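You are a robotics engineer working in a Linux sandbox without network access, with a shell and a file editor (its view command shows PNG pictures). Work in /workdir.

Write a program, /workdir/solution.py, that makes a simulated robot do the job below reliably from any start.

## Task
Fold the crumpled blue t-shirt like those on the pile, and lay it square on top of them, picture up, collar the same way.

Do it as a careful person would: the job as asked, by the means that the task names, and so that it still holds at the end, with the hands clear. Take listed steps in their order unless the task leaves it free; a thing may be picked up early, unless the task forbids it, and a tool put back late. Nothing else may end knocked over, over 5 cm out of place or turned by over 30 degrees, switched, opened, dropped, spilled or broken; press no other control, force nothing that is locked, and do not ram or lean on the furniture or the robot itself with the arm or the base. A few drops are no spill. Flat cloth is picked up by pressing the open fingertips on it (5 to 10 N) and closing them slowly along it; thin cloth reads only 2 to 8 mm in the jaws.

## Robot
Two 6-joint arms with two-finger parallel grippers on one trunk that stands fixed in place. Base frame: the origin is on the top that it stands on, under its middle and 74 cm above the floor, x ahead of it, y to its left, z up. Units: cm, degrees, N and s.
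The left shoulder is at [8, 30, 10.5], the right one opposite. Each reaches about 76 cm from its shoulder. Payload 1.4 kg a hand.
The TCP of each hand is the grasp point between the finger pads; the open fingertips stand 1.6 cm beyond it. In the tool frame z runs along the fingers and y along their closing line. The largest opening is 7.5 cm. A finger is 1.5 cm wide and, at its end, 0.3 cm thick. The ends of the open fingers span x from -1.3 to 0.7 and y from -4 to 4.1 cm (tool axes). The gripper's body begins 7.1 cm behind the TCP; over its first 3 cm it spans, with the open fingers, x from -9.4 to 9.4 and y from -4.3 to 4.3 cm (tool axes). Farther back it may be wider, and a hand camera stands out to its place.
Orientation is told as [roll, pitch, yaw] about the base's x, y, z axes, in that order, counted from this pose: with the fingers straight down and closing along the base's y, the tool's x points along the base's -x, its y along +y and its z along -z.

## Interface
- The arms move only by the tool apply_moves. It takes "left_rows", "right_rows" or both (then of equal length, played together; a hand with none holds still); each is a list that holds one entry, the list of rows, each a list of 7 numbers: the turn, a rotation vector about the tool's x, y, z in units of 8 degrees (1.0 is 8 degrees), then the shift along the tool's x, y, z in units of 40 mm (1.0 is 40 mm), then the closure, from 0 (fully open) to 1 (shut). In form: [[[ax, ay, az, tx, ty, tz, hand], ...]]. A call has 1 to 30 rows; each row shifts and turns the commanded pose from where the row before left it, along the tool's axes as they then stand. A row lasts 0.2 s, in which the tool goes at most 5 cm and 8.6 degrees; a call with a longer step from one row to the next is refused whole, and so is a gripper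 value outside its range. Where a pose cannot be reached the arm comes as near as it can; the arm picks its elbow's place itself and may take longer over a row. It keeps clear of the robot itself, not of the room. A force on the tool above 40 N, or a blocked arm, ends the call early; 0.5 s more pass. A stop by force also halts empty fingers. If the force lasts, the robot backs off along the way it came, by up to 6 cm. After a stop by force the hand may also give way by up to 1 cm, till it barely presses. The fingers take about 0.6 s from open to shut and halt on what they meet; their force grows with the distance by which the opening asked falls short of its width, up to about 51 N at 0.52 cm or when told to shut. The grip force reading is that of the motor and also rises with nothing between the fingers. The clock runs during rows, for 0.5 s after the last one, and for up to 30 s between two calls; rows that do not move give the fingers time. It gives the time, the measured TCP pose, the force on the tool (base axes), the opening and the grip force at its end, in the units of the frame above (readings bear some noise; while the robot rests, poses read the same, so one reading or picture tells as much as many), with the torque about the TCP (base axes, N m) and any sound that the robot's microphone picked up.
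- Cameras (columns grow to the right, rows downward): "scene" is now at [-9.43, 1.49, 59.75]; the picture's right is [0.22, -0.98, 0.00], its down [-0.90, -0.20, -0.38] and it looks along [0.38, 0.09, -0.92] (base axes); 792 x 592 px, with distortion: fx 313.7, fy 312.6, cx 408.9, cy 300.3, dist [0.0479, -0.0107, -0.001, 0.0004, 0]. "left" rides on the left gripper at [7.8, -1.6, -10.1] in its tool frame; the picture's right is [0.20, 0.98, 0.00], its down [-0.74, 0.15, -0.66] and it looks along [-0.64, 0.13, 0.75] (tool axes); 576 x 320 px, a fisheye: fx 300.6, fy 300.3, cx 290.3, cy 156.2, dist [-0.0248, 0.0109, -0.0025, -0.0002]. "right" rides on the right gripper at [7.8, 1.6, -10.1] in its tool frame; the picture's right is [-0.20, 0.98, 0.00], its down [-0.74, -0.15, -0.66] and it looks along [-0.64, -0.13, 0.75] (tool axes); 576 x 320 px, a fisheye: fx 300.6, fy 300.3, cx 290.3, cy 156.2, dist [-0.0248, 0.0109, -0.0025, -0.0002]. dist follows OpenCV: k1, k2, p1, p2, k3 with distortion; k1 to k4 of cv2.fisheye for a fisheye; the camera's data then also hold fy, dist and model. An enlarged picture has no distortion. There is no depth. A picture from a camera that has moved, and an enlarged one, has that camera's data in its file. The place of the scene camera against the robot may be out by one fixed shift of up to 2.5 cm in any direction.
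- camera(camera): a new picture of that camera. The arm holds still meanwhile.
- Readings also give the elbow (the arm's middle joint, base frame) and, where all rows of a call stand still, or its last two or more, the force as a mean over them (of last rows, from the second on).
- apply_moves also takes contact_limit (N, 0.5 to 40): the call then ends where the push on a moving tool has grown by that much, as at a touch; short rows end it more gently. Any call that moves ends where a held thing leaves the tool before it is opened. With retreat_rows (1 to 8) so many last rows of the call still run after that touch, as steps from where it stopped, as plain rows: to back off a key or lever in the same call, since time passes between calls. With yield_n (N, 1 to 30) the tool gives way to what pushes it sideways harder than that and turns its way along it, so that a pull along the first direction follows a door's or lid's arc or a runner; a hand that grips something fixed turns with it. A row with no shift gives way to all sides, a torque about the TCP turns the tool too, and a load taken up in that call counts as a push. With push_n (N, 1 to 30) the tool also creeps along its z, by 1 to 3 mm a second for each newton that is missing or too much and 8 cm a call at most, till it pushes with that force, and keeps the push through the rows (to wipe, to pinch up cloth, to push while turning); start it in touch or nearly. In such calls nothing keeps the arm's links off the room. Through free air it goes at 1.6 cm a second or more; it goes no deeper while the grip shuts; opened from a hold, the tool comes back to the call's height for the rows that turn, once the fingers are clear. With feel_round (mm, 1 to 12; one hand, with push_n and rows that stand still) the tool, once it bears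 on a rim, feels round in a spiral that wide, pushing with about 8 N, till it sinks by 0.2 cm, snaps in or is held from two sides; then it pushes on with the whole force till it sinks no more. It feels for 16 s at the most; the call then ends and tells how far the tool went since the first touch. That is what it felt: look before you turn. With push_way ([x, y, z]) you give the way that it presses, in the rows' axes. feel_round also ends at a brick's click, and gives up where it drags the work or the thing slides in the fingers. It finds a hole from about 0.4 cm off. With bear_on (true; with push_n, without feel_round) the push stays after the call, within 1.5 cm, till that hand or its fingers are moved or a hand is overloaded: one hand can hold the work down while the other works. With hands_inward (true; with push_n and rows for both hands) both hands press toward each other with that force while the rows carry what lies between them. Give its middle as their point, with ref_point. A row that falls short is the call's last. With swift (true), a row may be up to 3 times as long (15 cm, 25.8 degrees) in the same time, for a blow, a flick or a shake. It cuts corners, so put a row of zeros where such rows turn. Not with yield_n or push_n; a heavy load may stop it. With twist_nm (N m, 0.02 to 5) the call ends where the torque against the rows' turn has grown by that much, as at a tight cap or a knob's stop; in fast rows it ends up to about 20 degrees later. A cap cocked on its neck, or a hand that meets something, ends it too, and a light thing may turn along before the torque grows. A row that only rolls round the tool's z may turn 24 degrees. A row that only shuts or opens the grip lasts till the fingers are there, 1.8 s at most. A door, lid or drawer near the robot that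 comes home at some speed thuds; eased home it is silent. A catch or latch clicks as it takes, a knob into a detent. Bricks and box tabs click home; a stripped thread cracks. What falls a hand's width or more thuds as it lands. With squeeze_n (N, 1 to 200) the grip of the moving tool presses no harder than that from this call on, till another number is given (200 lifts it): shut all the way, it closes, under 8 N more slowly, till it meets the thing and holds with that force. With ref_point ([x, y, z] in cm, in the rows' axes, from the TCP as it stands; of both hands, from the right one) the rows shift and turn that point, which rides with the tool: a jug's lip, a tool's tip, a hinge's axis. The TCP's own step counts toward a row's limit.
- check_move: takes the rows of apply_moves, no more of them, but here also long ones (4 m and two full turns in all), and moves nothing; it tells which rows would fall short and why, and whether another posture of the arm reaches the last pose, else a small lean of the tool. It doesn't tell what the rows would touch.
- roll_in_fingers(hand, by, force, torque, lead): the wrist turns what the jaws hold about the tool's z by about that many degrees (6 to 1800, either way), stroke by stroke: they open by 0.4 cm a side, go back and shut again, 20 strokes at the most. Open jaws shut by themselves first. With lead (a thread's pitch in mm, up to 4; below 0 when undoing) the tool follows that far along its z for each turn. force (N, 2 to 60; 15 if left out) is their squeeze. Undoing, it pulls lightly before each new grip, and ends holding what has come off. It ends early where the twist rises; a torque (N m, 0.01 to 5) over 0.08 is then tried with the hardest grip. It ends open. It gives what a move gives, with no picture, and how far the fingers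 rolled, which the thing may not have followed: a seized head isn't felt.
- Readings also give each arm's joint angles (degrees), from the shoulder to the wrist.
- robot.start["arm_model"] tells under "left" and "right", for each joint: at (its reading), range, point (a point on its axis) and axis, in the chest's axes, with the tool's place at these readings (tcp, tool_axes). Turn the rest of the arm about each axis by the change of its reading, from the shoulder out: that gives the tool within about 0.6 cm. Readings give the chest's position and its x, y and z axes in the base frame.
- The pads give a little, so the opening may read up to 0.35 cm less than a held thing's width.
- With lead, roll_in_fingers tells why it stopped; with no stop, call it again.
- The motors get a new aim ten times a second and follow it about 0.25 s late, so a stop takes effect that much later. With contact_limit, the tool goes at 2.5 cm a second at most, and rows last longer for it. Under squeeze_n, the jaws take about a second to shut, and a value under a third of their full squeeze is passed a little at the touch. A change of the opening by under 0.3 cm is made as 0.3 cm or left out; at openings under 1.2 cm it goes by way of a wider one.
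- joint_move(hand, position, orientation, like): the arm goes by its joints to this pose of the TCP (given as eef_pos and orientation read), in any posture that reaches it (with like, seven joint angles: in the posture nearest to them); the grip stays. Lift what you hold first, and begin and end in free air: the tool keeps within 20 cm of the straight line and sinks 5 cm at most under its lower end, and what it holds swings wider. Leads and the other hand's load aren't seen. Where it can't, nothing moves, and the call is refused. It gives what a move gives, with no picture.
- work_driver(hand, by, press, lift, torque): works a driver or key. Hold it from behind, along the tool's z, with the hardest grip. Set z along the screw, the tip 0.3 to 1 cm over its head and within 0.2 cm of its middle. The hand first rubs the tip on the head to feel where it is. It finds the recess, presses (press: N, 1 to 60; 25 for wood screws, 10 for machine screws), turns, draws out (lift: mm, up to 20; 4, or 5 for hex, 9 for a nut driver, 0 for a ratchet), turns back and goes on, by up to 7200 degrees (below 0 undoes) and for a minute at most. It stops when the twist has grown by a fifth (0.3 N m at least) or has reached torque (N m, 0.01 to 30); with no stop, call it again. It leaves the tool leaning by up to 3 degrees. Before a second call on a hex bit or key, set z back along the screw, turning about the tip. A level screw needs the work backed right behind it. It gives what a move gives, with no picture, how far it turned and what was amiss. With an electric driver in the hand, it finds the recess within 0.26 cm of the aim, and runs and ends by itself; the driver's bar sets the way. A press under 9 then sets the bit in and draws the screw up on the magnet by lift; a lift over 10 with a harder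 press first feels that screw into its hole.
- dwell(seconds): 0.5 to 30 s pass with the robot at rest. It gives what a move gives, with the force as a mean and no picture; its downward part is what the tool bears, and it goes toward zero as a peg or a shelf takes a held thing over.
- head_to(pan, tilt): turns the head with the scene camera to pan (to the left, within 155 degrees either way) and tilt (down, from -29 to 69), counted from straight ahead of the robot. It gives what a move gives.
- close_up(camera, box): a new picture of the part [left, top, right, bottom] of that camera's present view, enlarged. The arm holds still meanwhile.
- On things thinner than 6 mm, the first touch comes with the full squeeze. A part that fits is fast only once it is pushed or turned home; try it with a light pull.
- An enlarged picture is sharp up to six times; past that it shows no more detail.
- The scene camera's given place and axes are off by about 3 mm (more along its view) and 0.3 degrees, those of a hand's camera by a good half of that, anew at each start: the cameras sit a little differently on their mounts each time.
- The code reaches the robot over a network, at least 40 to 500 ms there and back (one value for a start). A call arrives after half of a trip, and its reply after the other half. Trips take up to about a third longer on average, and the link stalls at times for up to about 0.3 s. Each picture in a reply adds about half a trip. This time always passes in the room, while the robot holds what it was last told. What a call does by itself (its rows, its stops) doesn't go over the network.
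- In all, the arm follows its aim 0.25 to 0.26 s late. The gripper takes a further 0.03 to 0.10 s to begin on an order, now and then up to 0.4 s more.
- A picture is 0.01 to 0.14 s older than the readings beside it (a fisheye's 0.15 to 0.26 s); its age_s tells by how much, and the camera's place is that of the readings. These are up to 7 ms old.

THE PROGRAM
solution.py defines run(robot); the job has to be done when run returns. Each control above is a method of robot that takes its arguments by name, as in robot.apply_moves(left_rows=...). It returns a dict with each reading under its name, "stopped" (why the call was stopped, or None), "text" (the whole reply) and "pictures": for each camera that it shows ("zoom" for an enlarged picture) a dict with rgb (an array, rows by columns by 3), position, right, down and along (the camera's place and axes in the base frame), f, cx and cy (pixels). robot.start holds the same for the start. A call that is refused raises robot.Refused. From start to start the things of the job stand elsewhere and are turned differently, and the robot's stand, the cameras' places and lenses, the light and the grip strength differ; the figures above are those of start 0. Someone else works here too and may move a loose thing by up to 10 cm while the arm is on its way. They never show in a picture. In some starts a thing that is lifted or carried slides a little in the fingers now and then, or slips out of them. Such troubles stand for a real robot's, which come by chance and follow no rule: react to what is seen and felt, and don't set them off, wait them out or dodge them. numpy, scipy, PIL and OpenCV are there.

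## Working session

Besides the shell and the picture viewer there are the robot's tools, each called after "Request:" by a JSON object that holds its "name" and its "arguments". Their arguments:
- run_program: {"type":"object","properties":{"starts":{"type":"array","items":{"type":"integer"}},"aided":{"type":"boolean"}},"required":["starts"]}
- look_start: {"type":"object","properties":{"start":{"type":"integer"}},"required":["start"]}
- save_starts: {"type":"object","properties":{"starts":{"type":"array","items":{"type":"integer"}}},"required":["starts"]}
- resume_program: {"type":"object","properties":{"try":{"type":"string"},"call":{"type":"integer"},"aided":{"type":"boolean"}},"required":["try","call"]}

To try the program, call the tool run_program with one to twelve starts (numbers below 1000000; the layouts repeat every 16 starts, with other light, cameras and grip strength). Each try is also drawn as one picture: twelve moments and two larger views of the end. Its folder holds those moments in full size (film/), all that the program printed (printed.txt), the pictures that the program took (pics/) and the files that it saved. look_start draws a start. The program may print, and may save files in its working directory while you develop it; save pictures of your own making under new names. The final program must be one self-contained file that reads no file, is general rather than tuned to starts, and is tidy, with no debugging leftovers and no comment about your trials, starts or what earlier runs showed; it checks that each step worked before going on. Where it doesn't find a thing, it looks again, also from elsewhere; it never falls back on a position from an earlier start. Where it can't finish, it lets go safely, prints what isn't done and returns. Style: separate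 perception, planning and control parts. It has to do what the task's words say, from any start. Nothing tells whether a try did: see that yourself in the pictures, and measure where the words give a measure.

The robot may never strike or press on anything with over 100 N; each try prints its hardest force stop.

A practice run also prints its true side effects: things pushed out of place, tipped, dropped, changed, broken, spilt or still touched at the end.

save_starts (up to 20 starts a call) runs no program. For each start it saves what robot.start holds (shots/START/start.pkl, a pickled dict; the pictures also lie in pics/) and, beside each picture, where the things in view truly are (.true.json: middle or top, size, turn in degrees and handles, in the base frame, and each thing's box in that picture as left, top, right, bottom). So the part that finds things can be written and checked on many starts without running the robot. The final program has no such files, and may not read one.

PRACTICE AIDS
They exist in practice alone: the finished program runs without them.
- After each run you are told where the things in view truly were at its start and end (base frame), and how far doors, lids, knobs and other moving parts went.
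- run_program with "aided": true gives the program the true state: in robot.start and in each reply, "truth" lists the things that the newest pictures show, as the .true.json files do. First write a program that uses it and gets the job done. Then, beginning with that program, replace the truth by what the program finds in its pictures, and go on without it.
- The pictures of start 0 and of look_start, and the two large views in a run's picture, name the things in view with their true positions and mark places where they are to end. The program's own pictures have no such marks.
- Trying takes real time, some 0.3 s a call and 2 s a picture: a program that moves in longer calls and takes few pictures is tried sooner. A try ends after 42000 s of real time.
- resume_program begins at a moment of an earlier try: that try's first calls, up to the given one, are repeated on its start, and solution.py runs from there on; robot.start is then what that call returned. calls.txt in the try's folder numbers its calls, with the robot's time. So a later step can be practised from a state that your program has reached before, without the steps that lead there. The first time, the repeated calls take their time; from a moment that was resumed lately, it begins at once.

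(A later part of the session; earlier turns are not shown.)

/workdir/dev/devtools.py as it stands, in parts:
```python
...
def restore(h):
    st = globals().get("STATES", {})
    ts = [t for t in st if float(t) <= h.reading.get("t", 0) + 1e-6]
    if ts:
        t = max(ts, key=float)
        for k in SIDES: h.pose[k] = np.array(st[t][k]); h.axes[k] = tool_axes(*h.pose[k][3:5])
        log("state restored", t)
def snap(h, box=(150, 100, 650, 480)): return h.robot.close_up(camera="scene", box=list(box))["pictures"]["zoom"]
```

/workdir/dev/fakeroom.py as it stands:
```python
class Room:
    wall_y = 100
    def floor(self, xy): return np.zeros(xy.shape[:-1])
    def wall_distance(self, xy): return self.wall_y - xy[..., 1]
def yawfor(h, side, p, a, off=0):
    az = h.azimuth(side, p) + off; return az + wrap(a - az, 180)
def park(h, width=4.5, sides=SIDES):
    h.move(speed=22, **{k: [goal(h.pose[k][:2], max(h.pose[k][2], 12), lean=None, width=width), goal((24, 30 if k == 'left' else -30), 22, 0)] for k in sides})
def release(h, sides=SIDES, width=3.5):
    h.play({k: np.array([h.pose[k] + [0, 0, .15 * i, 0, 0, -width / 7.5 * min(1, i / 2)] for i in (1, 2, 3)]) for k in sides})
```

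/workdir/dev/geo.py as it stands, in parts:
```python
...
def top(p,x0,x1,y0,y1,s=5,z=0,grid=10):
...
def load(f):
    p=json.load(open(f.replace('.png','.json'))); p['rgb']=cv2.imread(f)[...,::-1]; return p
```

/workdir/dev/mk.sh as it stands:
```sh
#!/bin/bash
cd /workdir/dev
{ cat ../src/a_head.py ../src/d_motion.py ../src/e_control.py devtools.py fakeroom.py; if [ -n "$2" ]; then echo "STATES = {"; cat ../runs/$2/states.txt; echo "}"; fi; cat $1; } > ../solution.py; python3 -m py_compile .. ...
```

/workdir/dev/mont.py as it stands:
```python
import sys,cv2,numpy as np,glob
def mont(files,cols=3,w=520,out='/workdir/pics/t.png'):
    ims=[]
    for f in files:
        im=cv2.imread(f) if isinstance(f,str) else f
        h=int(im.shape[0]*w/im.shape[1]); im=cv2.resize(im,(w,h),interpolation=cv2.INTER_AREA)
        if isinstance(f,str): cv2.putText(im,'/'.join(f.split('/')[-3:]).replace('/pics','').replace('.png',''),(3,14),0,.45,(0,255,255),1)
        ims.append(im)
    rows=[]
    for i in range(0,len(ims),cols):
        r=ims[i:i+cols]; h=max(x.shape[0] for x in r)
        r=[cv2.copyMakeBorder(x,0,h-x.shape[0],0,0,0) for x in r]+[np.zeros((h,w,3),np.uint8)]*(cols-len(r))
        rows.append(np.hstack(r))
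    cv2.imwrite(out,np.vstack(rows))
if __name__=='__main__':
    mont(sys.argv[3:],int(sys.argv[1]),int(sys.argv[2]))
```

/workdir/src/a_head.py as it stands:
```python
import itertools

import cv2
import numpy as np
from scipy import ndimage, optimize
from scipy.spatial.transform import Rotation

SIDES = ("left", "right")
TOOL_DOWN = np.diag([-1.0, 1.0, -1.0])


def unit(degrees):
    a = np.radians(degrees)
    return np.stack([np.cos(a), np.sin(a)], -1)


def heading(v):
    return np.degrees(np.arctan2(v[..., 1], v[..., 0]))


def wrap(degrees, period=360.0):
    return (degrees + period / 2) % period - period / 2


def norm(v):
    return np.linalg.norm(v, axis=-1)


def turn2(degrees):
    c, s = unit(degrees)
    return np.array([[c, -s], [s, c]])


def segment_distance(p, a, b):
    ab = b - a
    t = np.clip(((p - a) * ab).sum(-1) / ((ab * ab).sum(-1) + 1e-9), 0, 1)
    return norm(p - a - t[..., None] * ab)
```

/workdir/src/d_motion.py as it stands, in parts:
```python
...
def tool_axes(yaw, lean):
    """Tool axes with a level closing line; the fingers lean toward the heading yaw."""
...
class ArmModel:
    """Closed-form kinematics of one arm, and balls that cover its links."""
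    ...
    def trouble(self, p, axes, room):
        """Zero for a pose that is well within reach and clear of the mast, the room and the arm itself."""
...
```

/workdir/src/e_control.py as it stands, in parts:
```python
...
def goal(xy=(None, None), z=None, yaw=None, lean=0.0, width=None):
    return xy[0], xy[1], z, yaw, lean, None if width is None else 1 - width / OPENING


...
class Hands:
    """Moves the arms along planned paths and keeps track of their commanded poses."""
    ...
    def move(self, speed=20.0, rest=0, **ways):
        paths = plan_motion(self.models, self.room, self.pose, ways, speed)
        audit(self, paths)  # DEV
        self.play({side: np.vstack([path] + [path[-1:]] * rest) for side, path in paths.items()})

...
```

View /workdir/pics/t.png

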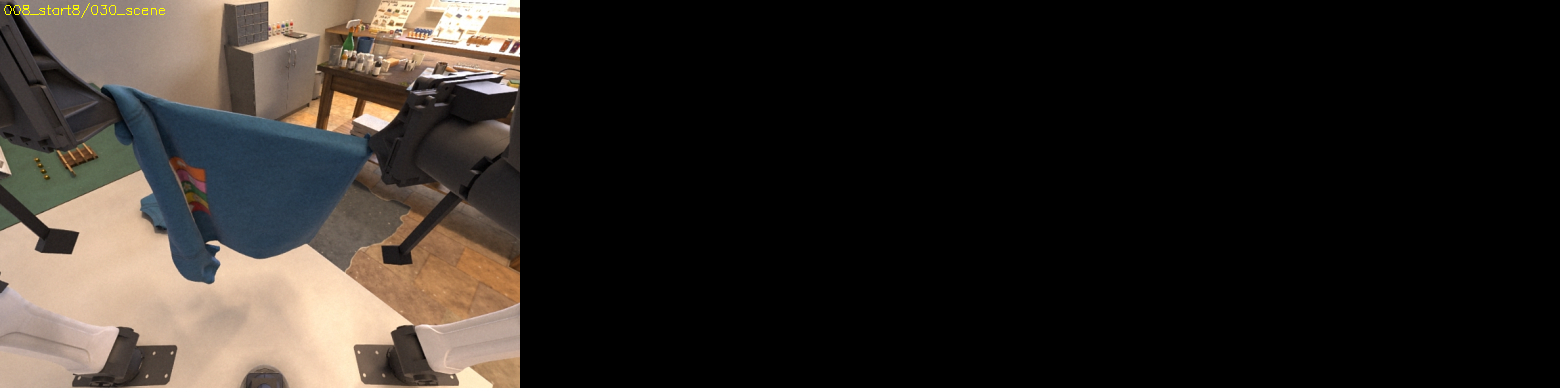

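```bash
cd /workdir/dev; cat ../src/a_head.py ../src/d_motion.py ../src/e_control.py devtools.py fakeroom.py > lib2.py; python3 -c "
from lib2 import *
import pickle
st=pickle.load(open('../shots/0/start.pkl','rb')); m=ArmModel(st,'right')
Y,L=np.meshgrid(np.arange(-120,121,10),np.arange(-30,121,5),indexing='ij'); A=tool_axes(Y,L)
print('spin range feasible (abs) / min lean')
rs=[9,11,13,15,17,20,23,26,45,55,60,65,70,74]
print('   '+''.join(f'{r:12d}' for r in rs))
for z in [1,5,8,12,16,20,25,30,35,40,45,50,55]:
    s=f'{z:3d}'
    for r in rs:
        ok=m.trouble(np.array([6+r,-30,z]),A,Room())<.01
        s+=f'{abs(Y[ok]).min():4d}-{abs(Y[ok]).max():3d}/{abs(L[ok]).min():3d}' if ok.any() else '           -'
    print(s)
"; cat ../runs/008_start8/calls.txt | tail -9| tr '\n' ';'
cat > e5.py <<'EOF'
def run(robot):
    h = Hands(robot,Room()); restore(h)
    h.move(left=[goal((22,17),47,-20),goal((18,17),36,-20),goal((36,18),14,-30),goal((44,18),4,-30)],right=[goal((22,-17),44,20),goal((18,-17),32,20),goal((30,-16),11,0),goal((35,-13),3,-20)],speed=15)
    snap(h)
    release(h); park(h)
    snap(h)
EOF
./mk.sh e5.py 008_start8; python3 mock.py 8 60 | grep audit
```

```text
spin range feasible (abs) / min lean
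              9          11          13          15          17          20          23          26          45          55          60          65          70          74
  1   0-100/  0   0-110/  0   0-120/  0   0-120/  0   0-120/  0   0-120/  0   0-120/  0   0-120/  0   0-120/  0   0-120/ 10   0- 50/ 35   0- 20/ 45           -           -
  5   0-100/  0   0-110/  0   0-120/  0   0-120/  0   0-120/  0   0-120/  0   0-120/  0   0-120/  0   0-120/  0   0-120/ 20   0- 60/ 35   0- 50/ 50   0- 20/ 60           -
  8   0-110/  0   0-120/  0   0-120/  0   0-120/  0   0-120/  0   0-120/  0   0-120/  0   0-120/  0   0-120/  0   0-120/ 25   0- 60/ 40   0- 50/ 50   0- 40/ 65   0- 20/ 75
 12   0- 50/  0   0- 80/  0   0-110/  0   0-120/  0   0-120/  0   0-120/  0   0-120/  0   0-120/  0   0-120/  5   0- 70/ 30   0- 70/ 45   0- 60/ 55   0- 40/ 65   0- 30/ 80
 16   0- 20/ 20   0- 30/ 15   0- 50/ 10   0- 60/  5   0- 60/  5   0-120/  0   0-120/  0   0-120/  0   0-120/ 15   0- 60/ 35   0- 70/ 45   0- 60/ 60   0- 40/ 70   0- 30/ 80
 20           -   0- 10/ 30   0- 30/ 25   0- 40/ 20   0- 40/ 15   0- 50/ 15   0- 60/ 10   0-120/ 10   0-120/ 25   0- 60/ 45   0- 70/ 50   0- 60/ 60   0- 40/ 75   0- 20/ 85
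 25           -           -   0-  0/ 35   0- 20/ 35   0- 30/ 30   0- 40/ 25   0- 50/ 25   0- 50/ 25   0- 60/ 35   0- 60/ 50   0- 60/ 60   0- 50/ 70   0- 40/ 80   0- 20/ 95
 30           -           -           -   0- 10/ 45   0- 20/ 40   0- 30/ 40   0- 40/ 35   0- 50/ 35   0- 60/ 40   0- 60/ 60   0- 60/ 65   0- 50/ 75   0- 30/ 90   0- 10/105
 35           -           -           -           -   0- 10/ 50   0- 30/ 50   0- 40/ 45   0- 40/ 45   0- 60/ 55   0- 60/ 65   0- 60/ 75   0- 50/ 85   0- 30/100           -
 40           -           -           -           -           -   0- 30/ 60   0- 40/ 55   0- 40/ 55   0- 60/ 65   0- 60/ 75   0- 50/ 85   0- 40/ 95   0- 20/110           -
 45           -           -           -           -           -   0- 30/ 65   0- 40/ 65   0- 40/ 65   0- 60/ 75   0- 60/ 85   0- 50/ 95   0- 30/105           -           -
 50           -           -           -           -           -  20- 30/ 80   0- 40/ 75   0- 40/ 75   0- 60/ 85   0- 50/ 95   0- 40/105   0- 10/120           -           -
 55           -           -           -           -           -  20- 30/ 90   0- 40/ 85   0- 40/ 85   0- 60/ 95   0- 40/110   0- 10/120           -           -           -
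14 44.6 s apply_moves;15 46.1 s apply_moves;16 50.5 s apply_moves;17 53.4 s apply_moves;18 60.0 s apply_moves;19 61.5 s head_to;20 61.8 s camera;21 63.5 s head_to;22 65.8 s apply_moves;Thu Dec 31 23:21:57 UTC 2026
```

```bash
cd /workdir; ls; ls src dev runs; wc -l src/* dev/*.py; cat dev/mk.sh dev/show.sh
```

```text
__pycache__
dev
pics
runs
shots
solution.py
src
start0
dev:
base.py
devtools.py
e1.py
e2.py
e3.py
e4.py
e5.py
fakeroom.py
geo.py
kin.py
lib.py
lib2.py
mk.sh
mock.py
mont.py
show.sh

runs:
002_start1
003_start0
004_start0
004_start1
005_start1
005_start10
005_start13
005_start3
005_start4
005_start5
005_start8
005_start9
006_start8
007_start8
008_start8

src:
a_head.py
d_motion.py
e_control.py
   39 src/a_head.py
  152 src/d_motion.py
   91 src/e_control.py
  120 dev/base.py
   40 dev/devtools.py
   20 dev/e1.py
   37 dev/e2.py
   29 dev/e3.py
   12 dev/e4.py
    6 dev/e5.py
   10 dev/fakeroom.py
   35 dev/geo.py
   26 dev/kin.py
  146 dev/lib.py
  332 dev/lib2.py
   33 dev/mock.py
   16 dev/mont.py
 1144 total
#!/bin/bash
cd /workdir/dev
{ cat ../src/a_head.py ../src/d_motion.py ../src/e_control.py devtools.py fakeroom.py; if [ -n "$2" ]; then echo "STATES = {"; cat ../runs/$2/states.txt; echo "}"; fi; cat $1; } > ../solution.py; python3 -m py_compile ../solution.py; date
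#!/bin/bash
# show.sh n cols w : log + last n pictures of the last run
date; cd /workdir/runs; d=$(ls -d * | tail -1); echo $d; cat $d/log.txt | cut -c1-260; cd ..; rm -f pics/t.png; python3 dev/mont.py $2 $3 $(ls runs/$d/pics/*.png | sort | tail -$1)
```

```bash
cd /workdir; cat src/a_head.py src/d_motion.py
```

```text
import itertools

import cv2
import numpy as np
from scipy import ndimage, optimize
from scipy.spatial.transform import Rotation

SIDES = ("left", "right")
TOOL_DOWN = np.diag([-1.0, 1.0, -1.0])


def unit(degrees):
    a = np.radians(degrees)
    return np.stack([np.cos(a), np.sin(a)], -1)


def heading(v):
    return np.degrees(np.arctan2(v[..., 1], v[..., 0]))


def wrap(degrees, period=360.0):
    return (degrees + period / 2) % period - period / 2


def norm(v):
    return np.linalg.norm(v, axis=-1)


def turn2(degrees):
    c, s = unit(degrees)
    return np.array([[c, -s], [s, c]])


def segment_distance(p, a, b):
    ab = b - a
    t = np.clip(((p - a) * ab).sum(-1) / ((ab * ab).sum(-1) + 1e-9), 0, 1)
    return norm(p - a - t[..., None] * ab)


# ======================================================================
# Planning: arm motion
# ======================================================================

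def tool_axes(yaw, lean):
    """Tool axes with a level closing line; the fingers lean toward the heading yaw."""
    yaw, lean = np.broadcast_arrays(np.radians(yaw), np.radians(lean))
    c, s, cl, sl = np.cos(yaw), np.sin(yaw), np.cos(lean), np.sin(lean)
    x = np.stack([-c * cl, -s * cl, -sl], -1)
    y = np.stack([-s, c, 0 * c], -1)
    z = np.stack([c * sl, s * sl, -cl], -1)
    return np.stack([x, y, z], -1)


class ArmModel:
    """Closed-form kinematics of one arm, and balls that cover its links."""

    MAST = np.array([[0.0, 0.0, 0.0], [-16.0, 0.0, 58.0]])
    HAND_RADII = np.array([2.8, 5.0, 4.5, 2.0, 1.2])
    RADII = np.r_[HAND_RADII, 4.5, 4.0, 4.0, 5.0, 4.0, 1.0]

    def __init__(self, start, side):
        model = start["arm_model"][side]
        chest = np.array(start["chest position"])
        point = np.array(model["point"]) + chest
        tcp, axes = np.array(model["tcp"]) + chest, np.array(model["tool_axes"]).T
        self.base = point[0, :2]
        self.shoulder = np.array([norm(point[1, :2] - self.base), point[1, 2]])
        self.upper, self.fore = norm(point[3] - point[1]), norm(point[4] - point[3])
        wrist = point[6] + axes[:, 2] * ((point[5] - point[6]) @ axes[:, 2])
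        self.wrist, self.neck = axes.T @ (wrist - tcp), norm(wrist - point[4])
        fore = point[4] - point[3]
        at = model["at"]
        self.crank = np.degrees(np.arctan2(fore[2], norm(fore[:2]))) + at[1] + at[3]
        self.limits = np.array(model["range"])[[1, 3, 4, 5, 6]]
        eye = np.array([7.8, -1.6 * np.sign(self.base[1]), -10.1])
        x = self.wrist[0]
        self.hand = np.array([[x / 3, 0, -4.5], [x, 0, -9.5], self.wrist, eye, eye * [0.4, 0.5, 1.15]])

    def solve(self, p, axes):
        """Returns the margin to the joint limits (degrees) and the balls' centres."""
        hand = p[..., None, :] + np.einsum("...ij,kj->...ki", axes, self.hand)
        flat = hand[..., 2, :2] - self.base
        r = norm(flat) + 1e-9
        out = np.concatenate([flat / r[..., None], 0 * r[..., None]], -1)
        up = np.array([0.0, 0.0, 1.0])
        across = np.cross(up, out)
        z = axes[..., 2]
        pitch = np.arctan2((z * out).sum(-1), -z[..., 2])
        sway = np.degrees(np.arcsin(np.clip((z * across).sum(-1), -1, 1)))
        axis5 = out * np.cos(pitch)[..., None] + up * np.sin(pitch)[..., None]
        roll = np.degrees(np.arctan2((axes[..., 1] * axis5).sum(-1), -(axes[..., 0] * axis5).sum(-1)))
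        dr = r - self.neck * np.sin(pitch) - self.shoulder[0]
        dz = hand[..., 2, 2] + self.neck * np.cos(pitch) - self.shoulder[1]
        d = np.hypot(dr, dz)
        rise = np.arctan2(dz, dr) + np.arccos(
            np.clip((d * d + self.upper ** 2 - self.fore ** 2) / (2 * d * self.upper), -1, 1))
        er, ez = self.upper * np.cos(rise), self.upper * np.sin(rise)
        q2 = 90 - np.degrees(rise)
        q3 = self.crank - q2 - np.degrees(np.arctan2(dz - ez, dr - er))
        q = np.stack([q2, q3, 180 - np.degrees(pitch) - q2 - q3, 90 + sway, roll], -1)
        margin = np.minimum(q - self.limits[:, 0], self.limits[:, 1] - q).min(-1)
        margin = np.minimum(margin, 8 * (self.upper + self.fore - d))
        margin = np.minimum(margin, 2 * (r - 4))

        def place(a, b):
            return np.r_[self.base, 0] + out * (a + self.shoulder[0])[..., None] + up * (b + self.shoulder[1])[..., None]

        joint4, elbow = place(dr, dz), place(er, ez)
        links = [joint4, (2 * joint4 + elbow) / 3, (joint4 + 2 * elbow) / 3, elbow, place(er / 2, ez / 2), p + 0 * elbow]
        return margin, np.concatenate([hand, np.stack(links, -2)], -2)

    def trouble(self, p, axes, room):
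        """Zero for a pose that is well within reach and clear of the mast, the room and the arm itself."""
        margin, balls = self.solve(p, axes)
        hand = balls[..., :5, :]
        foot = np.r_[self.base, 0.0]
        shoulder = np.r_[self.base, self.shoulder[1]]
        gaps = [
            (segment_distance(balls, *self.MAST) - self.RADII - 4.5).min(-1),
            (segment_distance(hand, foot, shoulder) - self.HAND_RADII - 6.0).min(-1),
            (segment_distance(hand, shoulder, balls[..., 8:9, :]) - self.HAND_RADII - 4.5).min(-1),
            (hand[..., 1:, 2] - room.floor(hand[..., 1:, :2]) - self.HAND_RADII[1:] + 0.2).min(-1),
            (room.wall_distance(balls[..., :2]) - self.RADII - 0.5).min(-1),
        ]
        return np.maximum(0, 4 - margin) / 4 + sum(np.maximum(0, -g) for g in gaps)


def plan_attitudes(model, room, points, yaws, leans, first):
    """Yaw and lean along a path: near the wished ones, smooth, and free of trouble."""
    cell = 5.0
    azimuth = heading(points[:, :2] - model.base)
    low, high = min(azimuth.min() - 115, first[0]), max(azimuth.max() + 115, first[0])
    yaw_grid = yaws[-1] + cell * np.arange(np.floor((low - yaws[-1]) / cell), np.ceil((high - yaws[-1]) / cell) + 1)
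    lean_grid = np.arange(-30, 121, cell)
    yaw, lean = np.meshgrid(yaw_grid, lean_grid, indexing="ij")
    axes = tool_axes(yaw, lean)
    total = 50 * ((yaw - first[0]) ** 2 + (lean - first[1]) ** 2) / cell ** 2
    steps = list(itertools.product(range(-2, 3), repeat=2))
    choices = []
    for i in range(1, len(points)):
        padded = np.pad(total, 2, constant_values=1e12)
        options = np.stack([padded[2 + a:2 + a + yaw.shape[0], 2 + b:2 + b + yaw.shape[1]] + 0.6 * (a * a + b * b)
                            for a, b in steps])
        choices.append(options.argmin(0))
        weight = 8 if i == len(points) - 1 else 1
        total = (options.min(0) + 300 * model.trouble(points[i], axes, room)
                 + weight * (((yaw - yaws[i]) / 10) ** 2 + np.abs(lean - leans[i]) / 8))
    at = np.array(np.unravel_index(total.argmin(), total.shape))
    path = []
    for choice in choices[::-1]:
        path.append((yaw[tuple(at)], lean[tuple(at)]))
        at = at + steps[choice[tuple(at)]]
    path = np.array([first] + path[::-1])
    smooth = ndimage.uniform_filter1d(path, 3, axis=0, mode="nearest")
    smooth[[0, -1]] = path[[0, -1]]
    return smooth


def plan_motion(models, room, poses, ways, speed):
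    """Turns way points (x, y, z, yaw, lean, grip; None keeps) into one such pose per row and hand."""
    tables = {}
    for side, way in ways.items():
        rows = [poses[side]]
        for goal in way:
            rows.append([old if new is None else new for new, old in zip(goal, rows[-1])])
        tables[side] = np.array(rows, float)
    scale = np.array([1.5, 1.5, 1.5, 5.0, 5.0, 0.3])
    counts = np.ceil(np.max([norm(np.diff(t, axis=0) / scale) for t in tables.values()], 0) + 1e-6).astype(int)
    knots = np.r_[0, np.cumsum(counts)]
    ticks = np.arange(knots[-1] + 1)
    dense, cost = {}, np.full(knots[-1], 1e-6)
    for side, table in tables.items():
        path = np.stack([np.interp(ticks, knots, column) for column in table.T], 1)
        path[:, 3:5] = plan_attitudes(models[side], room, path[:, :3], path[:, 3], path[:, 4], table[0, 3:5])
        step = np.diff(path, axis=0)
        cost = np.max([cost, norm(step[:, :3]) / (0.2 * speed), norm(step[:, 3:5]) / 7.5, np.abs(step[:, 5]) / 0.3], 0)
        dense[side] = path
    clock = np.r_[0, np.cumsum(cost)]
    count = int(np.ceil(clock[-1]))
    pace = np.r_[0.3, 0.7, np.ones(count - 2), 0.7, 0.3] if count > 2 else np.ones(count)
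    times = np.cumsum(pace) / pace.sum() * clock[-1]
    return {side: np.stack([np.interp(times, clock, column) for column in path.T], 1) for side, path in dense.items()}


def hands_gap(models, poses):
    """Least distance between the two arms at these poses."""
    balls = [models[s].solve(poses[s][..., :3], tool_axes(poses[s][..., 3], poses[s][..., 4]))[1] for s in SIDES]
    gaps = norm(balls[0][..., :, None, :] - balls[1][..., None, :, :]) - ArmModel.RADII[:, None] - ArmModel.RADII
    return gaps.min((-1, -2))
```

```bash
cd /workdir; cat src/e_control.py dev/devtools.py dev/fakeroom.py dev/e5.py
```

```text
# ======================================================================
# Control
# ======================================================================

OPENING = 7.5
TIP = 1.6


def goal(xy=(None, None), z=None, yaw=None, lean=0.0, width=None):
    return xy[0], xy[1], z, yaw, lean, None if width is None else 1 - width / OPENING


class Interrupted(Exception):
    """A move ended early."""


class Hands:
    """Moves the arms along planned paths and keeps track of their commanded poses."""

    def __init__(self, robot, room):
        self.robot, self.room, self.reading = robot, room, robot.start
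        self.models = {side: ArmModel(robot.start, side) for side in SIDES}
        self.pose, self.axes = {}, {}
        for side in SIDES:
            self.adopt_reading(side, 1 - self.width(side) / OPENING)

    def position(self, side):
        return np.array(self.reading[side + "_eef_pos"])

    def width(self, side):
        return self.reading[side + "_gripper_width"]

    def holds(self, side):
        return 0.08 < self.width(side) < 2.0 and self.pose[side][5] > 0.95

    def adopt_reading(self, side, grip):
        axes = Rotation.from_euler("xyz", self.reading[side + "_orientation"], degrees=True).as_matrix() @ TOOL_DOWN
        yaw = heading(axes[:2, 1]) - 90
        yaw = wrap(yaw - self.azimuth(side, self.position(side))) + self.azimuth(side, self.position(side))
        lean = np.degrees(np.arctan2(axes[:2, 2] @ unit(yaw), -axes[2, 2]))
        self.pose[side], self.axes[side] = np.r_[self.position(side), yaw, lean, np.clip(grip, 0, 1)], axes

    def azimuth(self, side, xy):
        return float(heading(np.asarray(xy[:2]) - self.models[side].base))

    def play(self, paths, **options):
        """Runs one pose per row; raises Interrupted where the robot ends the rows early."""
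        count = len(next(iter(paths.values())))
        for first in range(0, count, 30):
            rows = {}
            for side, path in paths.items():
                steps = []
                for pose in path[first:first + 30]:
                    axes, old = tool_axes(pose[3], pose[4]), self.axes[side]
                    turn = Rotation.from_matrix(old.T @ axes).as_rotvec(degrees=True) / 8
                    shift = old.T @ (pose[:3] - self.pose[side][:3]) / 4
                    steps.append([float(v) for v in (*turn, *shift, np.clip(pose[5], 0, 1))])
                    self.pose[side], self.axes[side] = np.array(pose), axes
                rows[side + "_rows"] = [steps]
            self.reading = self.robot.apply_moves(**rows, **options)
            trace(self)  # DEV
            if self.reading["stopped"] or "out of reach" in self.reading["text"]:
                for side in paths:
                    self.adopt_reading(side, self.pose[side][5])
                raise Interrupted(self.reading["stopped"] or "out of reach")

    def move(self, speed=20.0, rest=0, **ways):
        paths = plan_motion(self.models, self.room, self.pose, ways, speed)
        audit(self, paths)  # DEV
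        self.play({side: np.vstack([path] + [path[-1:]] * rest) for side, path in paths.items()})

    def pinch(self, grasps, width=3.0, ground=0.0, approach=9.0):
        """Presses the open fingertips on the cloth at side -> (xy, yaw) and closes them along it."""
        hover = ground + TIP + 2.2
        self.move(**{side: [goal(self.pose[side][:2], max(self.pose[side][2], ground + approach), lean=None),
                            goal(xy, ground + approach, yaw, width=width), goal(xy, hover, yaw)]
                     for side, (xy, yaw) in grasps.items()})
        paths = {}
        for side, (xy, _) in grasps.items():
            pose = self.pose[side]
            lag = np.clip(pose[:2] - self.position(side)[:2], -0.6, 0.6)
            depth = 0.5 + 0.012 * norm(pose[:2] - self.models[side].base)
            low = ground + TIP * np.cos(np.radians(pose[4])) - depth
            aim = xy + 0.6 * lag - TIP * np.sin(np.radians(pose[4])) * unit(pose[3])
            heights = [low + 1.6, low + 0.7, low + 0.2, low + 0.1, low, low - 0.1, low, low - 0.1, low, low]
            grips = np.r_[[pose[5]] * 4, np.linspace(pose[5], 1, 6)[1:], 1]
            paths[side] = np.array([[*aim, z, pose[3], pose[4], g] for z, g in zip(heights, grips)])
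        self.play(paths)
        return {side: self.holds(side) for side in grasps}


import time
np.set_printoptions(precision=1, suppress=True, linewidth=220)
T0 = time.time()
TAG = [""]
def log(*a):
    with open("log.txt", "a") as f: print(*a, file=f)
def truth(h):
    t = h.reading.get('truth')
    if t:
        t = t['things'] if isinstance(t, dict) else t
        x = [x for x in t if x['name'] == 'blue t-shirt']
        if x: h.sh = x[0]
    return getattr(h, 'sh', None)
def trace(h):
    import traceback
    a = h.reading
    names = [f.name for f in traceback.extract_stack()[:-2] if f.filename.endswith('solution.py') or f.filename.startswith('<')][-3:]
    L = f"[{'>'.join(names)}] t={a['t']} w={time.time()-T0:.0f} " + (f"STOP {a['stopped']} " if a['stopped'] else "")
    for k in SIDES:
        L += f"| {k[0]} {h.position(k)} e{h.position(k) - h.pose[k][:3]} y{h.pose[k][3]:.0f} l{h.pose[k][4]:.0f} F{a[k + '_force'][2]} w{a[k + '_gripper_width']} "
    x = truth(h)
    if x: L += f"\n      H{x['own_corners'][:2]} S{x['own_corners'][2:]} N{x['neck']} open {x['lies_open']} top {x['top_z']}".replace(", ", ",")
    log(L)
    extra = [l for l in a["text"].split("\n") if not l.startswith(("t:", "left_", "right_", "chest", "head pan", "left joints allow", "right joints allow"))]
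    if extra: log("   TEXT", extra)
    with open("states.txt", "a") as f: print(repr(str(a["t"])), ":", {k: h.pose[k].round(4).tolist() for k in SIDES}, ",", file=f)
def audit(h, paths):
    n = len(next(iter(paths.values())))
    full = {k: paths.get(k, np.tile(h.pose[k], (n, 1))) for k in SIDES}
    g = hands_gap(h.models, full).min()
    tr = {k: float(h.models[k].trouble(p[:, :3], tool_axes(p[:, 3], p[:, 4]), h.room).max().round(1)) for k, p in paths.items()}
    if g < 1.5 or max(tr.values()) > 0.5: log(f"   audit gap {g:.1f} trouble {tr}")
def restore(h):
    st = globals().get("STATES", {})
    ts = [t for t in st if float(t) <= h.reading.get("t", 0) + 1e-6]
    if ts:
        t = max(ts, key=float)
        for k in SIDES: h.pose[k] = np.array(st[t][k]); h.axes[k] = tool_axes(*h.pose[k][3:5])
        log("state restored", t)
def snap(h, box=(150, 100, 650, 480)): return h.robot.close_up(camera="scene", box=list(box))["pictures"]["zoom"]
class Room:
    wall_y = 100
    def floor(self, xy): return np.zeros(xy.shape[:-1])
    def wall_distance(self, xy): return self.wall_y - xy[..., 1]
def yawfor(h, side, p, a, off=0):
    az = h.azimuth(side, p) + off; return az + wrap(a - az, 180)
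def park(h, width=4.5, sides=SIDES):
    h.move(speed=22, **{k: [goal(h.pose[k][:2], max(h.pose[k][2], 12), lean=None, width=width), goal((24, 30 if k == 'left' else -30), 22, 0)] for k in sides})
def release(h, sides=SIDES, width=3.5):
    h.play({k: np.array([h.pose[k] + [0, 0, .15 * i, 0, 0, -width / 7.5 * min(1, i / 2)] for i in (1, 2, 3)]) for k in sides})
def run(robot):
    h = Hands(robot,Room()); restore(h)
    h.move(left=[goal((22,17),47,-20),goal((18,17),36,-20),goal((36,18),14,-30),goal((44,18),4,-30)],right=[goal((22,-17),44,20),goal((18,-17),32,20),goal((30,-16),11,0),goal((35,-13),3,-20)],speed=15)
    snap(h)
    release(h); park(h)
    snap(h)
```

View /workdir/start0/pics/000_scene.png

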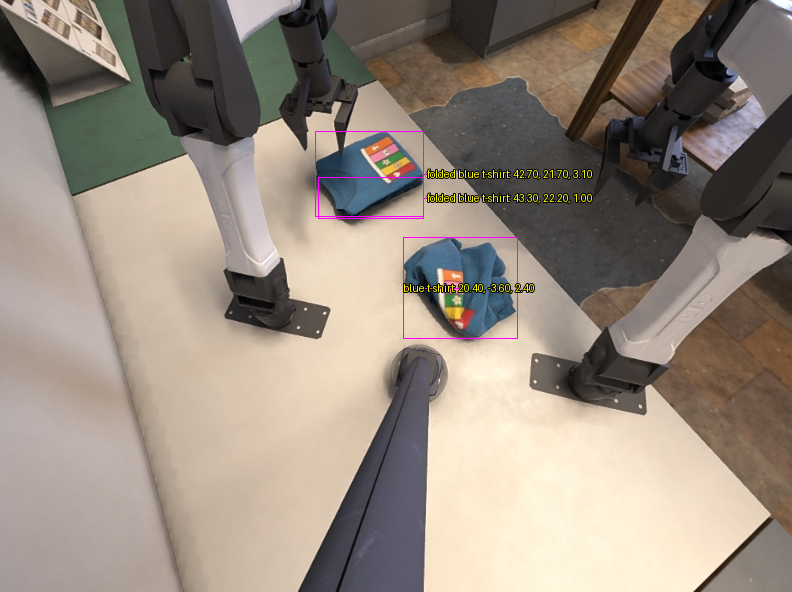

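```bash
cd /workdir; cat dev/geo.py dev/mock.py dev/mont.py; cat shots/0/pics/*scene*.true.json 2>/dev/null | head -60; ls shots/0 shots/0/pics runs/008_start8 runs/008_start8/pics runs/005_start8/pics
```

```text
import numpy as np, cv2, pickle, json
def project(p,P):
    P=np.asarray(P,float); d=P-np.asarray(p['position'],float)
    x=d@np.asarray(p['right']);y=d@np.asarray(p['down']);z=d@np.asarray(p['along'])
    zz=np.maximum(z,1e-3); a=x/zz;b=y/zz
    k=p.get('dist'); m=p.get('model')
    if m=='fisheye':
        r=np.hypot(x,y)+1e-9; th=np.arctan2(r,z)
        td=th*(1+k[0]*th**2+k[1]*th**4+k[2]*th**6+k[3]*th**8)
        a=x/r*td;b=y/r*td; ok=th<1.3
    elif k is not None and m:
        r2=a*a+b*b; s=1+k[0]*r2+k[1]*r2*r2+k[4]*r2**3
        a,b=a*s+2*k[2]*a*b+k[3]*(r2+2*a*a),b*s+k[2]*(r2+2*b*b)+2*k[3]*a*b; ok=(z>0)&(r2<3.5)
    else: ok=z>0
    u=p['f']*a+p['cx'];v=p.get('fy',p['f'])*b+p['cy']
    return np.stack([np.where(ok,u,-1e3),np.where(ok,v,-1e3)],-1)
def top(p,x0,x1,y0,y1,s=5,z=0,grid=10):
    xs=x1-np.arange(int((x1-x0)*s))/s; ys=y1-np.arange(int((y1-y0)*s))/s
    X,Y=np.meshgrid(xs,ys,indexing='ij')
    uv=project(p,np.stack([X,Y,0*X+z],-1)).astype(np.float32)
    im=cv2.remap(np.ascontiguousarray(p['rgb'][...,::-1]),uv[...,0],uv[...,1],cv2.INTER_CUBIC)
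    if grid:
        o=im.copy()
        for x in range(int(np.ceil(x0/grid))*grid,int(x1)+1,grid):
            r=int((x1-x)*s); cv2.line(o,(0,r),(im.shape[1],r),(0,0,0),1)
        for y in range(int(np.ceil(y0/grid))*grid,int(y1)+1,grid):
            c=int((y1-y)*s); cv2.line(o,(c,0),(c,im.shape[0]),(0,0,0),1)
        im=cv2.addWeighted(im,.75,o,.25,0)
        for x in range(int(np.ceil(x0/grid))*grid,int(x1)+1,grid):
            cv2.putText(im,str(x),(2,int((x1-x)*s)+4),0,.4,(0,0,255),1)
        for y in range(int(np.ceil(y0/grid))*grid,int(y1)+1,grid):
            cv2.putText(im,str(y),(int((y1-y)*s)-8,12),0,.4,(0,0,255),1)
    return im
def load(f):
    p=json.load(open(f.replace('.png','.json'))); p['rgb']=cv2.imread(f)[...,::-1]; return p
import pickle,sys,os,runpy,copy,numpy as np
from scipy.spatial.transform import Rotation as Rot
R0=np.diag([-1.,1,-1])
class Refused(Exception): pass
class Mock:
    Refused=Refused
    def __init__(s,n=8,t=0,state=None):
        s.start=pickle.load(open(f'/workdir/shots/{n}/start.pkl','rb')); s.start['t']=t
        import json; s.start['truth']=json.load(open(f'/workdir/shots/{n}/pics/000_scene.true.json'))['things']
        s.r=dict(s.start); s.pics=s.start['pictures']
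        s.p={k:np.array(s.r[k+'_eef_pos']) for k in('left','right')}; s.R={k:Rot.from_euler('xyz',s.r[k+'_orientation'],degrees=True).as_matrix()@R0 for k in s.p}
        if state:
            for k in s.p:
                s.p[k]=np.array(state[k][:3],float); s.R[k]=Rot.from_euler('yz',[-state[k][4],state[k][3]],degrees=True).as_matrix()@R0
    def apply_moves(s,**kw):
        s.r=dict(s.r); s.r['text']=''
        for k in s.p:
            if k+'_rows' in kw:
                rows=kw[k+'_rows'][0]; assert 1<=len(rows)<=30; f=3 if kw.get('swift') else 1
                for r in rows:
                    assert np.linalg.norm(r[:3])*8<8.6*f and np.linalg.norm(r[3:6])*4<5*f and 0<=r[6]<=1,(k,r)
                    s.p[k]=s.p[k]+s.R[k]@np.array(r[3:6])*4; s.R[k]=s.R[k]@Rot.from_rotvec(np.array(r[:3])*8,degrees=True).as_matrix()
                s.r[k+'_eef_pos']=list(s.p[k]); s.r[k+'_orientation']=list(Rot.from_matrix(s.R[k]@R0).as_euler('xyz',degrees=True)); s.r[k+'_gripper_width']=round(max(.3,7.5*(1-r[6])),2)
        s.r['t']=round(s.r['t']+.2*len(rows)+.8,1); return s.r
    def head_to(s,**k): return s.r
    def dwell(s,**k): return s.r
    def camera(s,camera): return dict(s.r,pictures=s.pics)
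    def close_up(s,camera,box): return dict(s.r,pictures={'zoom':s.pics[camera]})
if __name__=='__main__':
    os.makedirs('/tmp/mock',exist_ok=True); os.chdir('/tmp/mock'); os.system('rm -f *')
    g=runpy.run_path('/workdir/solution.py'); t=float(sys.argv[2]) if len(sys.argv)>2 else 0
    ts=[x for x in g.get('STATES',{}) if float(x)<=t]
    g['run'](Mock(int(sys.argv[1]),t,g['STATES'][max(ts,key=float)] if ts else None)); os.system("grep -v '   H' log.txt | cut -c1-200")
import sys,cv2,numpy as np,glob
def mont(files,cols=3,w=520,out='/workdir/pics/t.png'):
    ims=[]
    for f in files:
        im=cv2.imread(f) if isinstance(f,str) else f
        h=int(im.shape[0]*w/im.shape[1]); im=cv2.resize(im,(w,h),interpolation=cv2.INTER_AREA)
        if isinstance(f,str): cv2.putText(im,'/'.join(f.split('/')[-3:]).replace('/pics','').replace('.png',''),(3,14),0,.45,(0,255,255),1)
        ims.append(im)
    rows=[]
    for i in range(0,len(ims),cols):
        r=ims[i:i+cols]; h=max(x.shape[0] for x in r)
        r=[cv2.copyMakeBorder(x,0,h-x.shape[0],0,0,0) for x in r]+[np.zeros((h,w,3),np.uint8)]*(cols-len(r))
        rows.append(np.hstack(r))
    cv2.imwrite(out,np.vstack(rows))
if __name__=='__main__':
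    mont(sys.argv[3:],int(sys.argv[1]),int(sys.argv[2]))
{"time_s": 0.0, "things": [{"name": "blue t-shirt", "centre": [20.4, -3.6, 2.4], "corners": [[22.0, 8.1, 0.2], [9.4, -8.8, 2.7], [16.7, -16.0, 1.2], [30.7, -0.5, 1.2]], "top_z": 6.8, "own_corners": [[18.2, -5.6, 0.1], [20.7, -5.6, 0.1], [23.6, 0.8, 0.1], [22.9, -11.4, 0.7]], "lies_open": 0.23, "neck": [17.5, 1.7, 1.0], "box": [403, 237, 517, 338]}, {"name": "folded blue t-shirt", "centre": [42.7, 21.7, 3.1], "size": [18.9, 22.9, 2.1], "yaw": 46.0, "tilt": 0, "foot_top_z": [2.1, 4.2], "box": [315, 131, 423, 216]}, {"name": "folded blue t-shirt", "centre": [43.3, 22.2, 1.0], "size": [18.9, 22.9, 2.1], "yaw": 44.0, "tilt": 0, "foot_top_z": [-0.2, 2.2], "box": [318, 177, 423, 218]}]}runs/005_start8/pics:
000_left.json
000_left.png
000_right.json
000_right.png
000_scene.json
000_scene.png
008_scene.json
008_scene.png
011_zoom.json
011_zoom.png
015_zoom.json
015_zoom.png
018_scene.json
018_scene.png
022_zoom.json
022_zoom.png

runs/008_start8:
calls.txt
film
film.png
log.txt
pics
printed.txt
solution.py
states.txt

runs/008_start8/pics:
030_scene.json
030_scene.png

shots/0:
pics
start.pkl

shots/0/pics:
000_left.json
000_left.png
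000_left.true.json
000_right.json
000_right.png
000_right.true.json
000_scene.json
000_scene.png
000_scene.true.json
```

Request:
{"name": "resume_program", "arguments": {"try": "008_start8", "call": 18, "aided": true}}

```text
start 8: the program ran to its end; ended at 72 s after 5 calls; force stops 0; side effects: none; picture: runs/009_start8/film.png
truly, at the start (base frame, cm): blue t-shirt middle [32.6, 6.7, 2.4], its own corners (two of the hem, then the upper outer ends) [[31.2, 4.1, 0.1], [33.6, 4.9, 0.1], [34.2, 11.9, 0.1], [37.5, 0.1, 0.7]], the middle of its top edge [28.2, 10.8, 1.0], 23% lying open; folded blue t-shirt middle [53.3, 32.3, 3.1], turned 46.0 degrees; folded blue t-shirt middle [54.0, 32.8, 1.0], turned 44.0 degrees
truly, at the end (base frame, cm): blue t-shirt middle [28.8, 6.9, 1.2], its own corners (two of the hem, then the upper outer ends) [[20.7, -12.9, 0.2], [34.5, -12.6, 1.3], [42.8, 19.9, 0.9], [11.7, 12.9, 0.2]], the middle of its top edge [29.2, 14.9, 0.5], 58% lying open; folded blue t-shirt middle [53.3, 32.3, 3.1], turned 46.0 degrees; folded blue t-shirt middle [54.0, 32.8, 1.0], turned 44.0 degrees
```

```bash
cd /workdir; bash dev/show.sh 2 2 700
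```

```text
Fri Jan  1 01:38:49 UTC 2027
009_start8
state restored 60.0
[_run_code>run>move] t=66.5 w=456 | l [43.3 17.6  4.3] e[-0.7 -0.4  0.3] y-30 l0 F-1.2 w0.3 | r [ 34.8 -12.8   3.2] e[-0.2  0.2  0.2] y-20 l0 F-0.2 w0.16 
      H[[20.7,-12.9,0.2],[34.4,-13.1,0.9]] S[[40.6,18.2,2.7],[11.7,12.9,0.2]] N[29.2,14.9,0.5] open 0.58 top 5.4
[_run_code>run>release] t=68.5 w=469 | l [43.8 17.7  4.5] e[-0.2 -0.3  0.1] y-30 l0 F-0.9 w3.51 | r [ 34.8 -12.9   3.3] e[-0.2  0.1 -0.1] y-20 l0 F-0.8 w3.46 
      H[[20.7,-12.9,0.2],[34.5,-12.6,1.2]] S[[42.7,19.7,1.1],[11.7,12.9,0.2]] N[29.2,14.9,0.5] open 0.58 top 5.4
[run>park>move] t=71.7 w=478 | l [24.5 29.8 22.1] e[ 0.5 -0.2  0.1] y0 l20 F2.0 w4.48 | r [ 24.1 -29.9  22.1] e[0.1 0.1 0.1] y0 l20 F2.7 w4.46 
      H[[20.7,-12.9,0.2],[34.5,-12.6,1.3]] S[[42.8,19.9,0.9],[11.7,12.9,0.2]] N[29.2,14.9,0.5] open 0.58 top 5.3
```

View /workdir/pics/t.png

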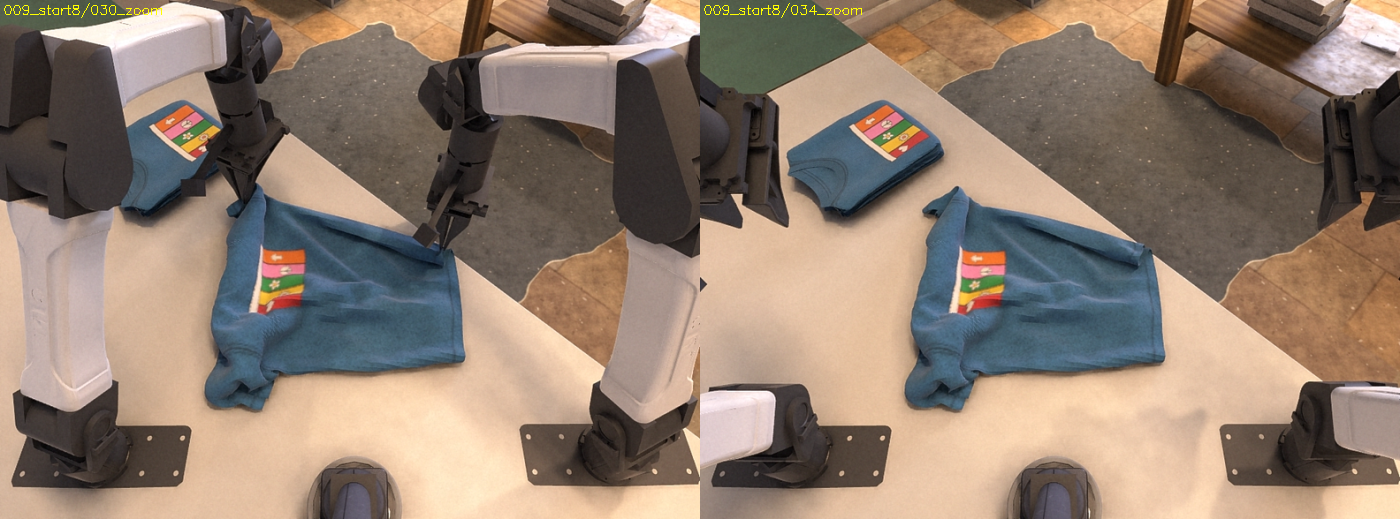

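```bash
cd /workdir; cat > /tmp/a.py <<'E'
import sys; sys.path.insert(0,'dev')
from geo import *
p=load('runs/009_start8/pics/034_zoom.png')
print({k:v for k,v in p.items() if k!='rgb'})
cv2.imwrite('pics/t.png',top(p,-8,70,-42,52,s=12))
import pickle
s=pickle.load(open('shots/8/start.pkl','rb'))
print(s.keys()); print(s['arm_model']['left'])
E
python3 /tmp/a.py; cat runs/009_start8/calls.txt | cut -c1-100 | tail -12
```

```text
{'position': [-7.77, 0.01, 60.98], 'right': [0.0008, -1.0, 0.0], 'down': [-0.8474, -0.0007, -0.531], 'along': [0.531, 0.0004, -0.8474], 'f': 543.9, 'cx': 409.3, 'cy': 308.8, 'age_s': 0.024}
dict_keys(['stopped', 'text', 't', 'left_eef_pos', 'left_orientation', 'left_force', 'left_wrist_torque', 'left_gripper_width', 'left_gripper_force', 'left_joint angles', 'left_elbow', 'right_eef_pos', 'right_orientation', 'right_force', 'right_wrist_torque', 'right_gripper_width', 'right_gripper_force', 'right_joint angles', 'right_elbow', 'chest position', 'chest axes', 'head pan, tilt', 'pictures', 'arm_model'])
{'at': [0.5, 25.2, 0.0, 76.61, 79.29, 89.4, 0.63], 'range': [[-148.0, 173.0], [-88.0, 118.0], [0.0, 0.0], [2.0, 175.0], [-88.0, 88.0], [2.0, 178.0], [-118.0, 118.0]], 'point': [[6.0, 30.0, -4.09], [8.0, 29.98, 0.0], [8.0, 29.98, 0.0], [19.24, 29.88, 23.89], [44.45, 29.66, 24.75], [48.26, 29.63, 17.27], [44.24, 29.63, 13.82]], 'axis': [[0.0, 0.0, -1.0], [0.0087, 1.0, 0.0], [0.0, 0.0, 0.0], [0.0087, 1.0, 0.0], [0.0087, 1.0, 0.0], [0.9998, -0.0087, -0.0194], [0.0195, 0.0103, 0.9998]], 'slides': [False, False, False, False, False, False, False], 'tcp': [39.58, 29.48, 0.81], 'tool_axes': [[-0.9998, -0.0023, 0.0195], [-0.0025, 0.9999, -0.0103], [-0.0195, -0.0103, -0.9998]]}
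12 39.1 s apply_moves
13 39.4 s camera
14 44.6 s apply_moves
15 46.1 s apply_moves
16 50.5 s apply_moves
17 53.4 s apply_moves
18 60.0 s apply_moves
19 66.5 s apply_moves
20 66.9 s close_up
21 68.5 s apply_moves
22 71.7 s apply_moves
23 72.0 s close_up
```

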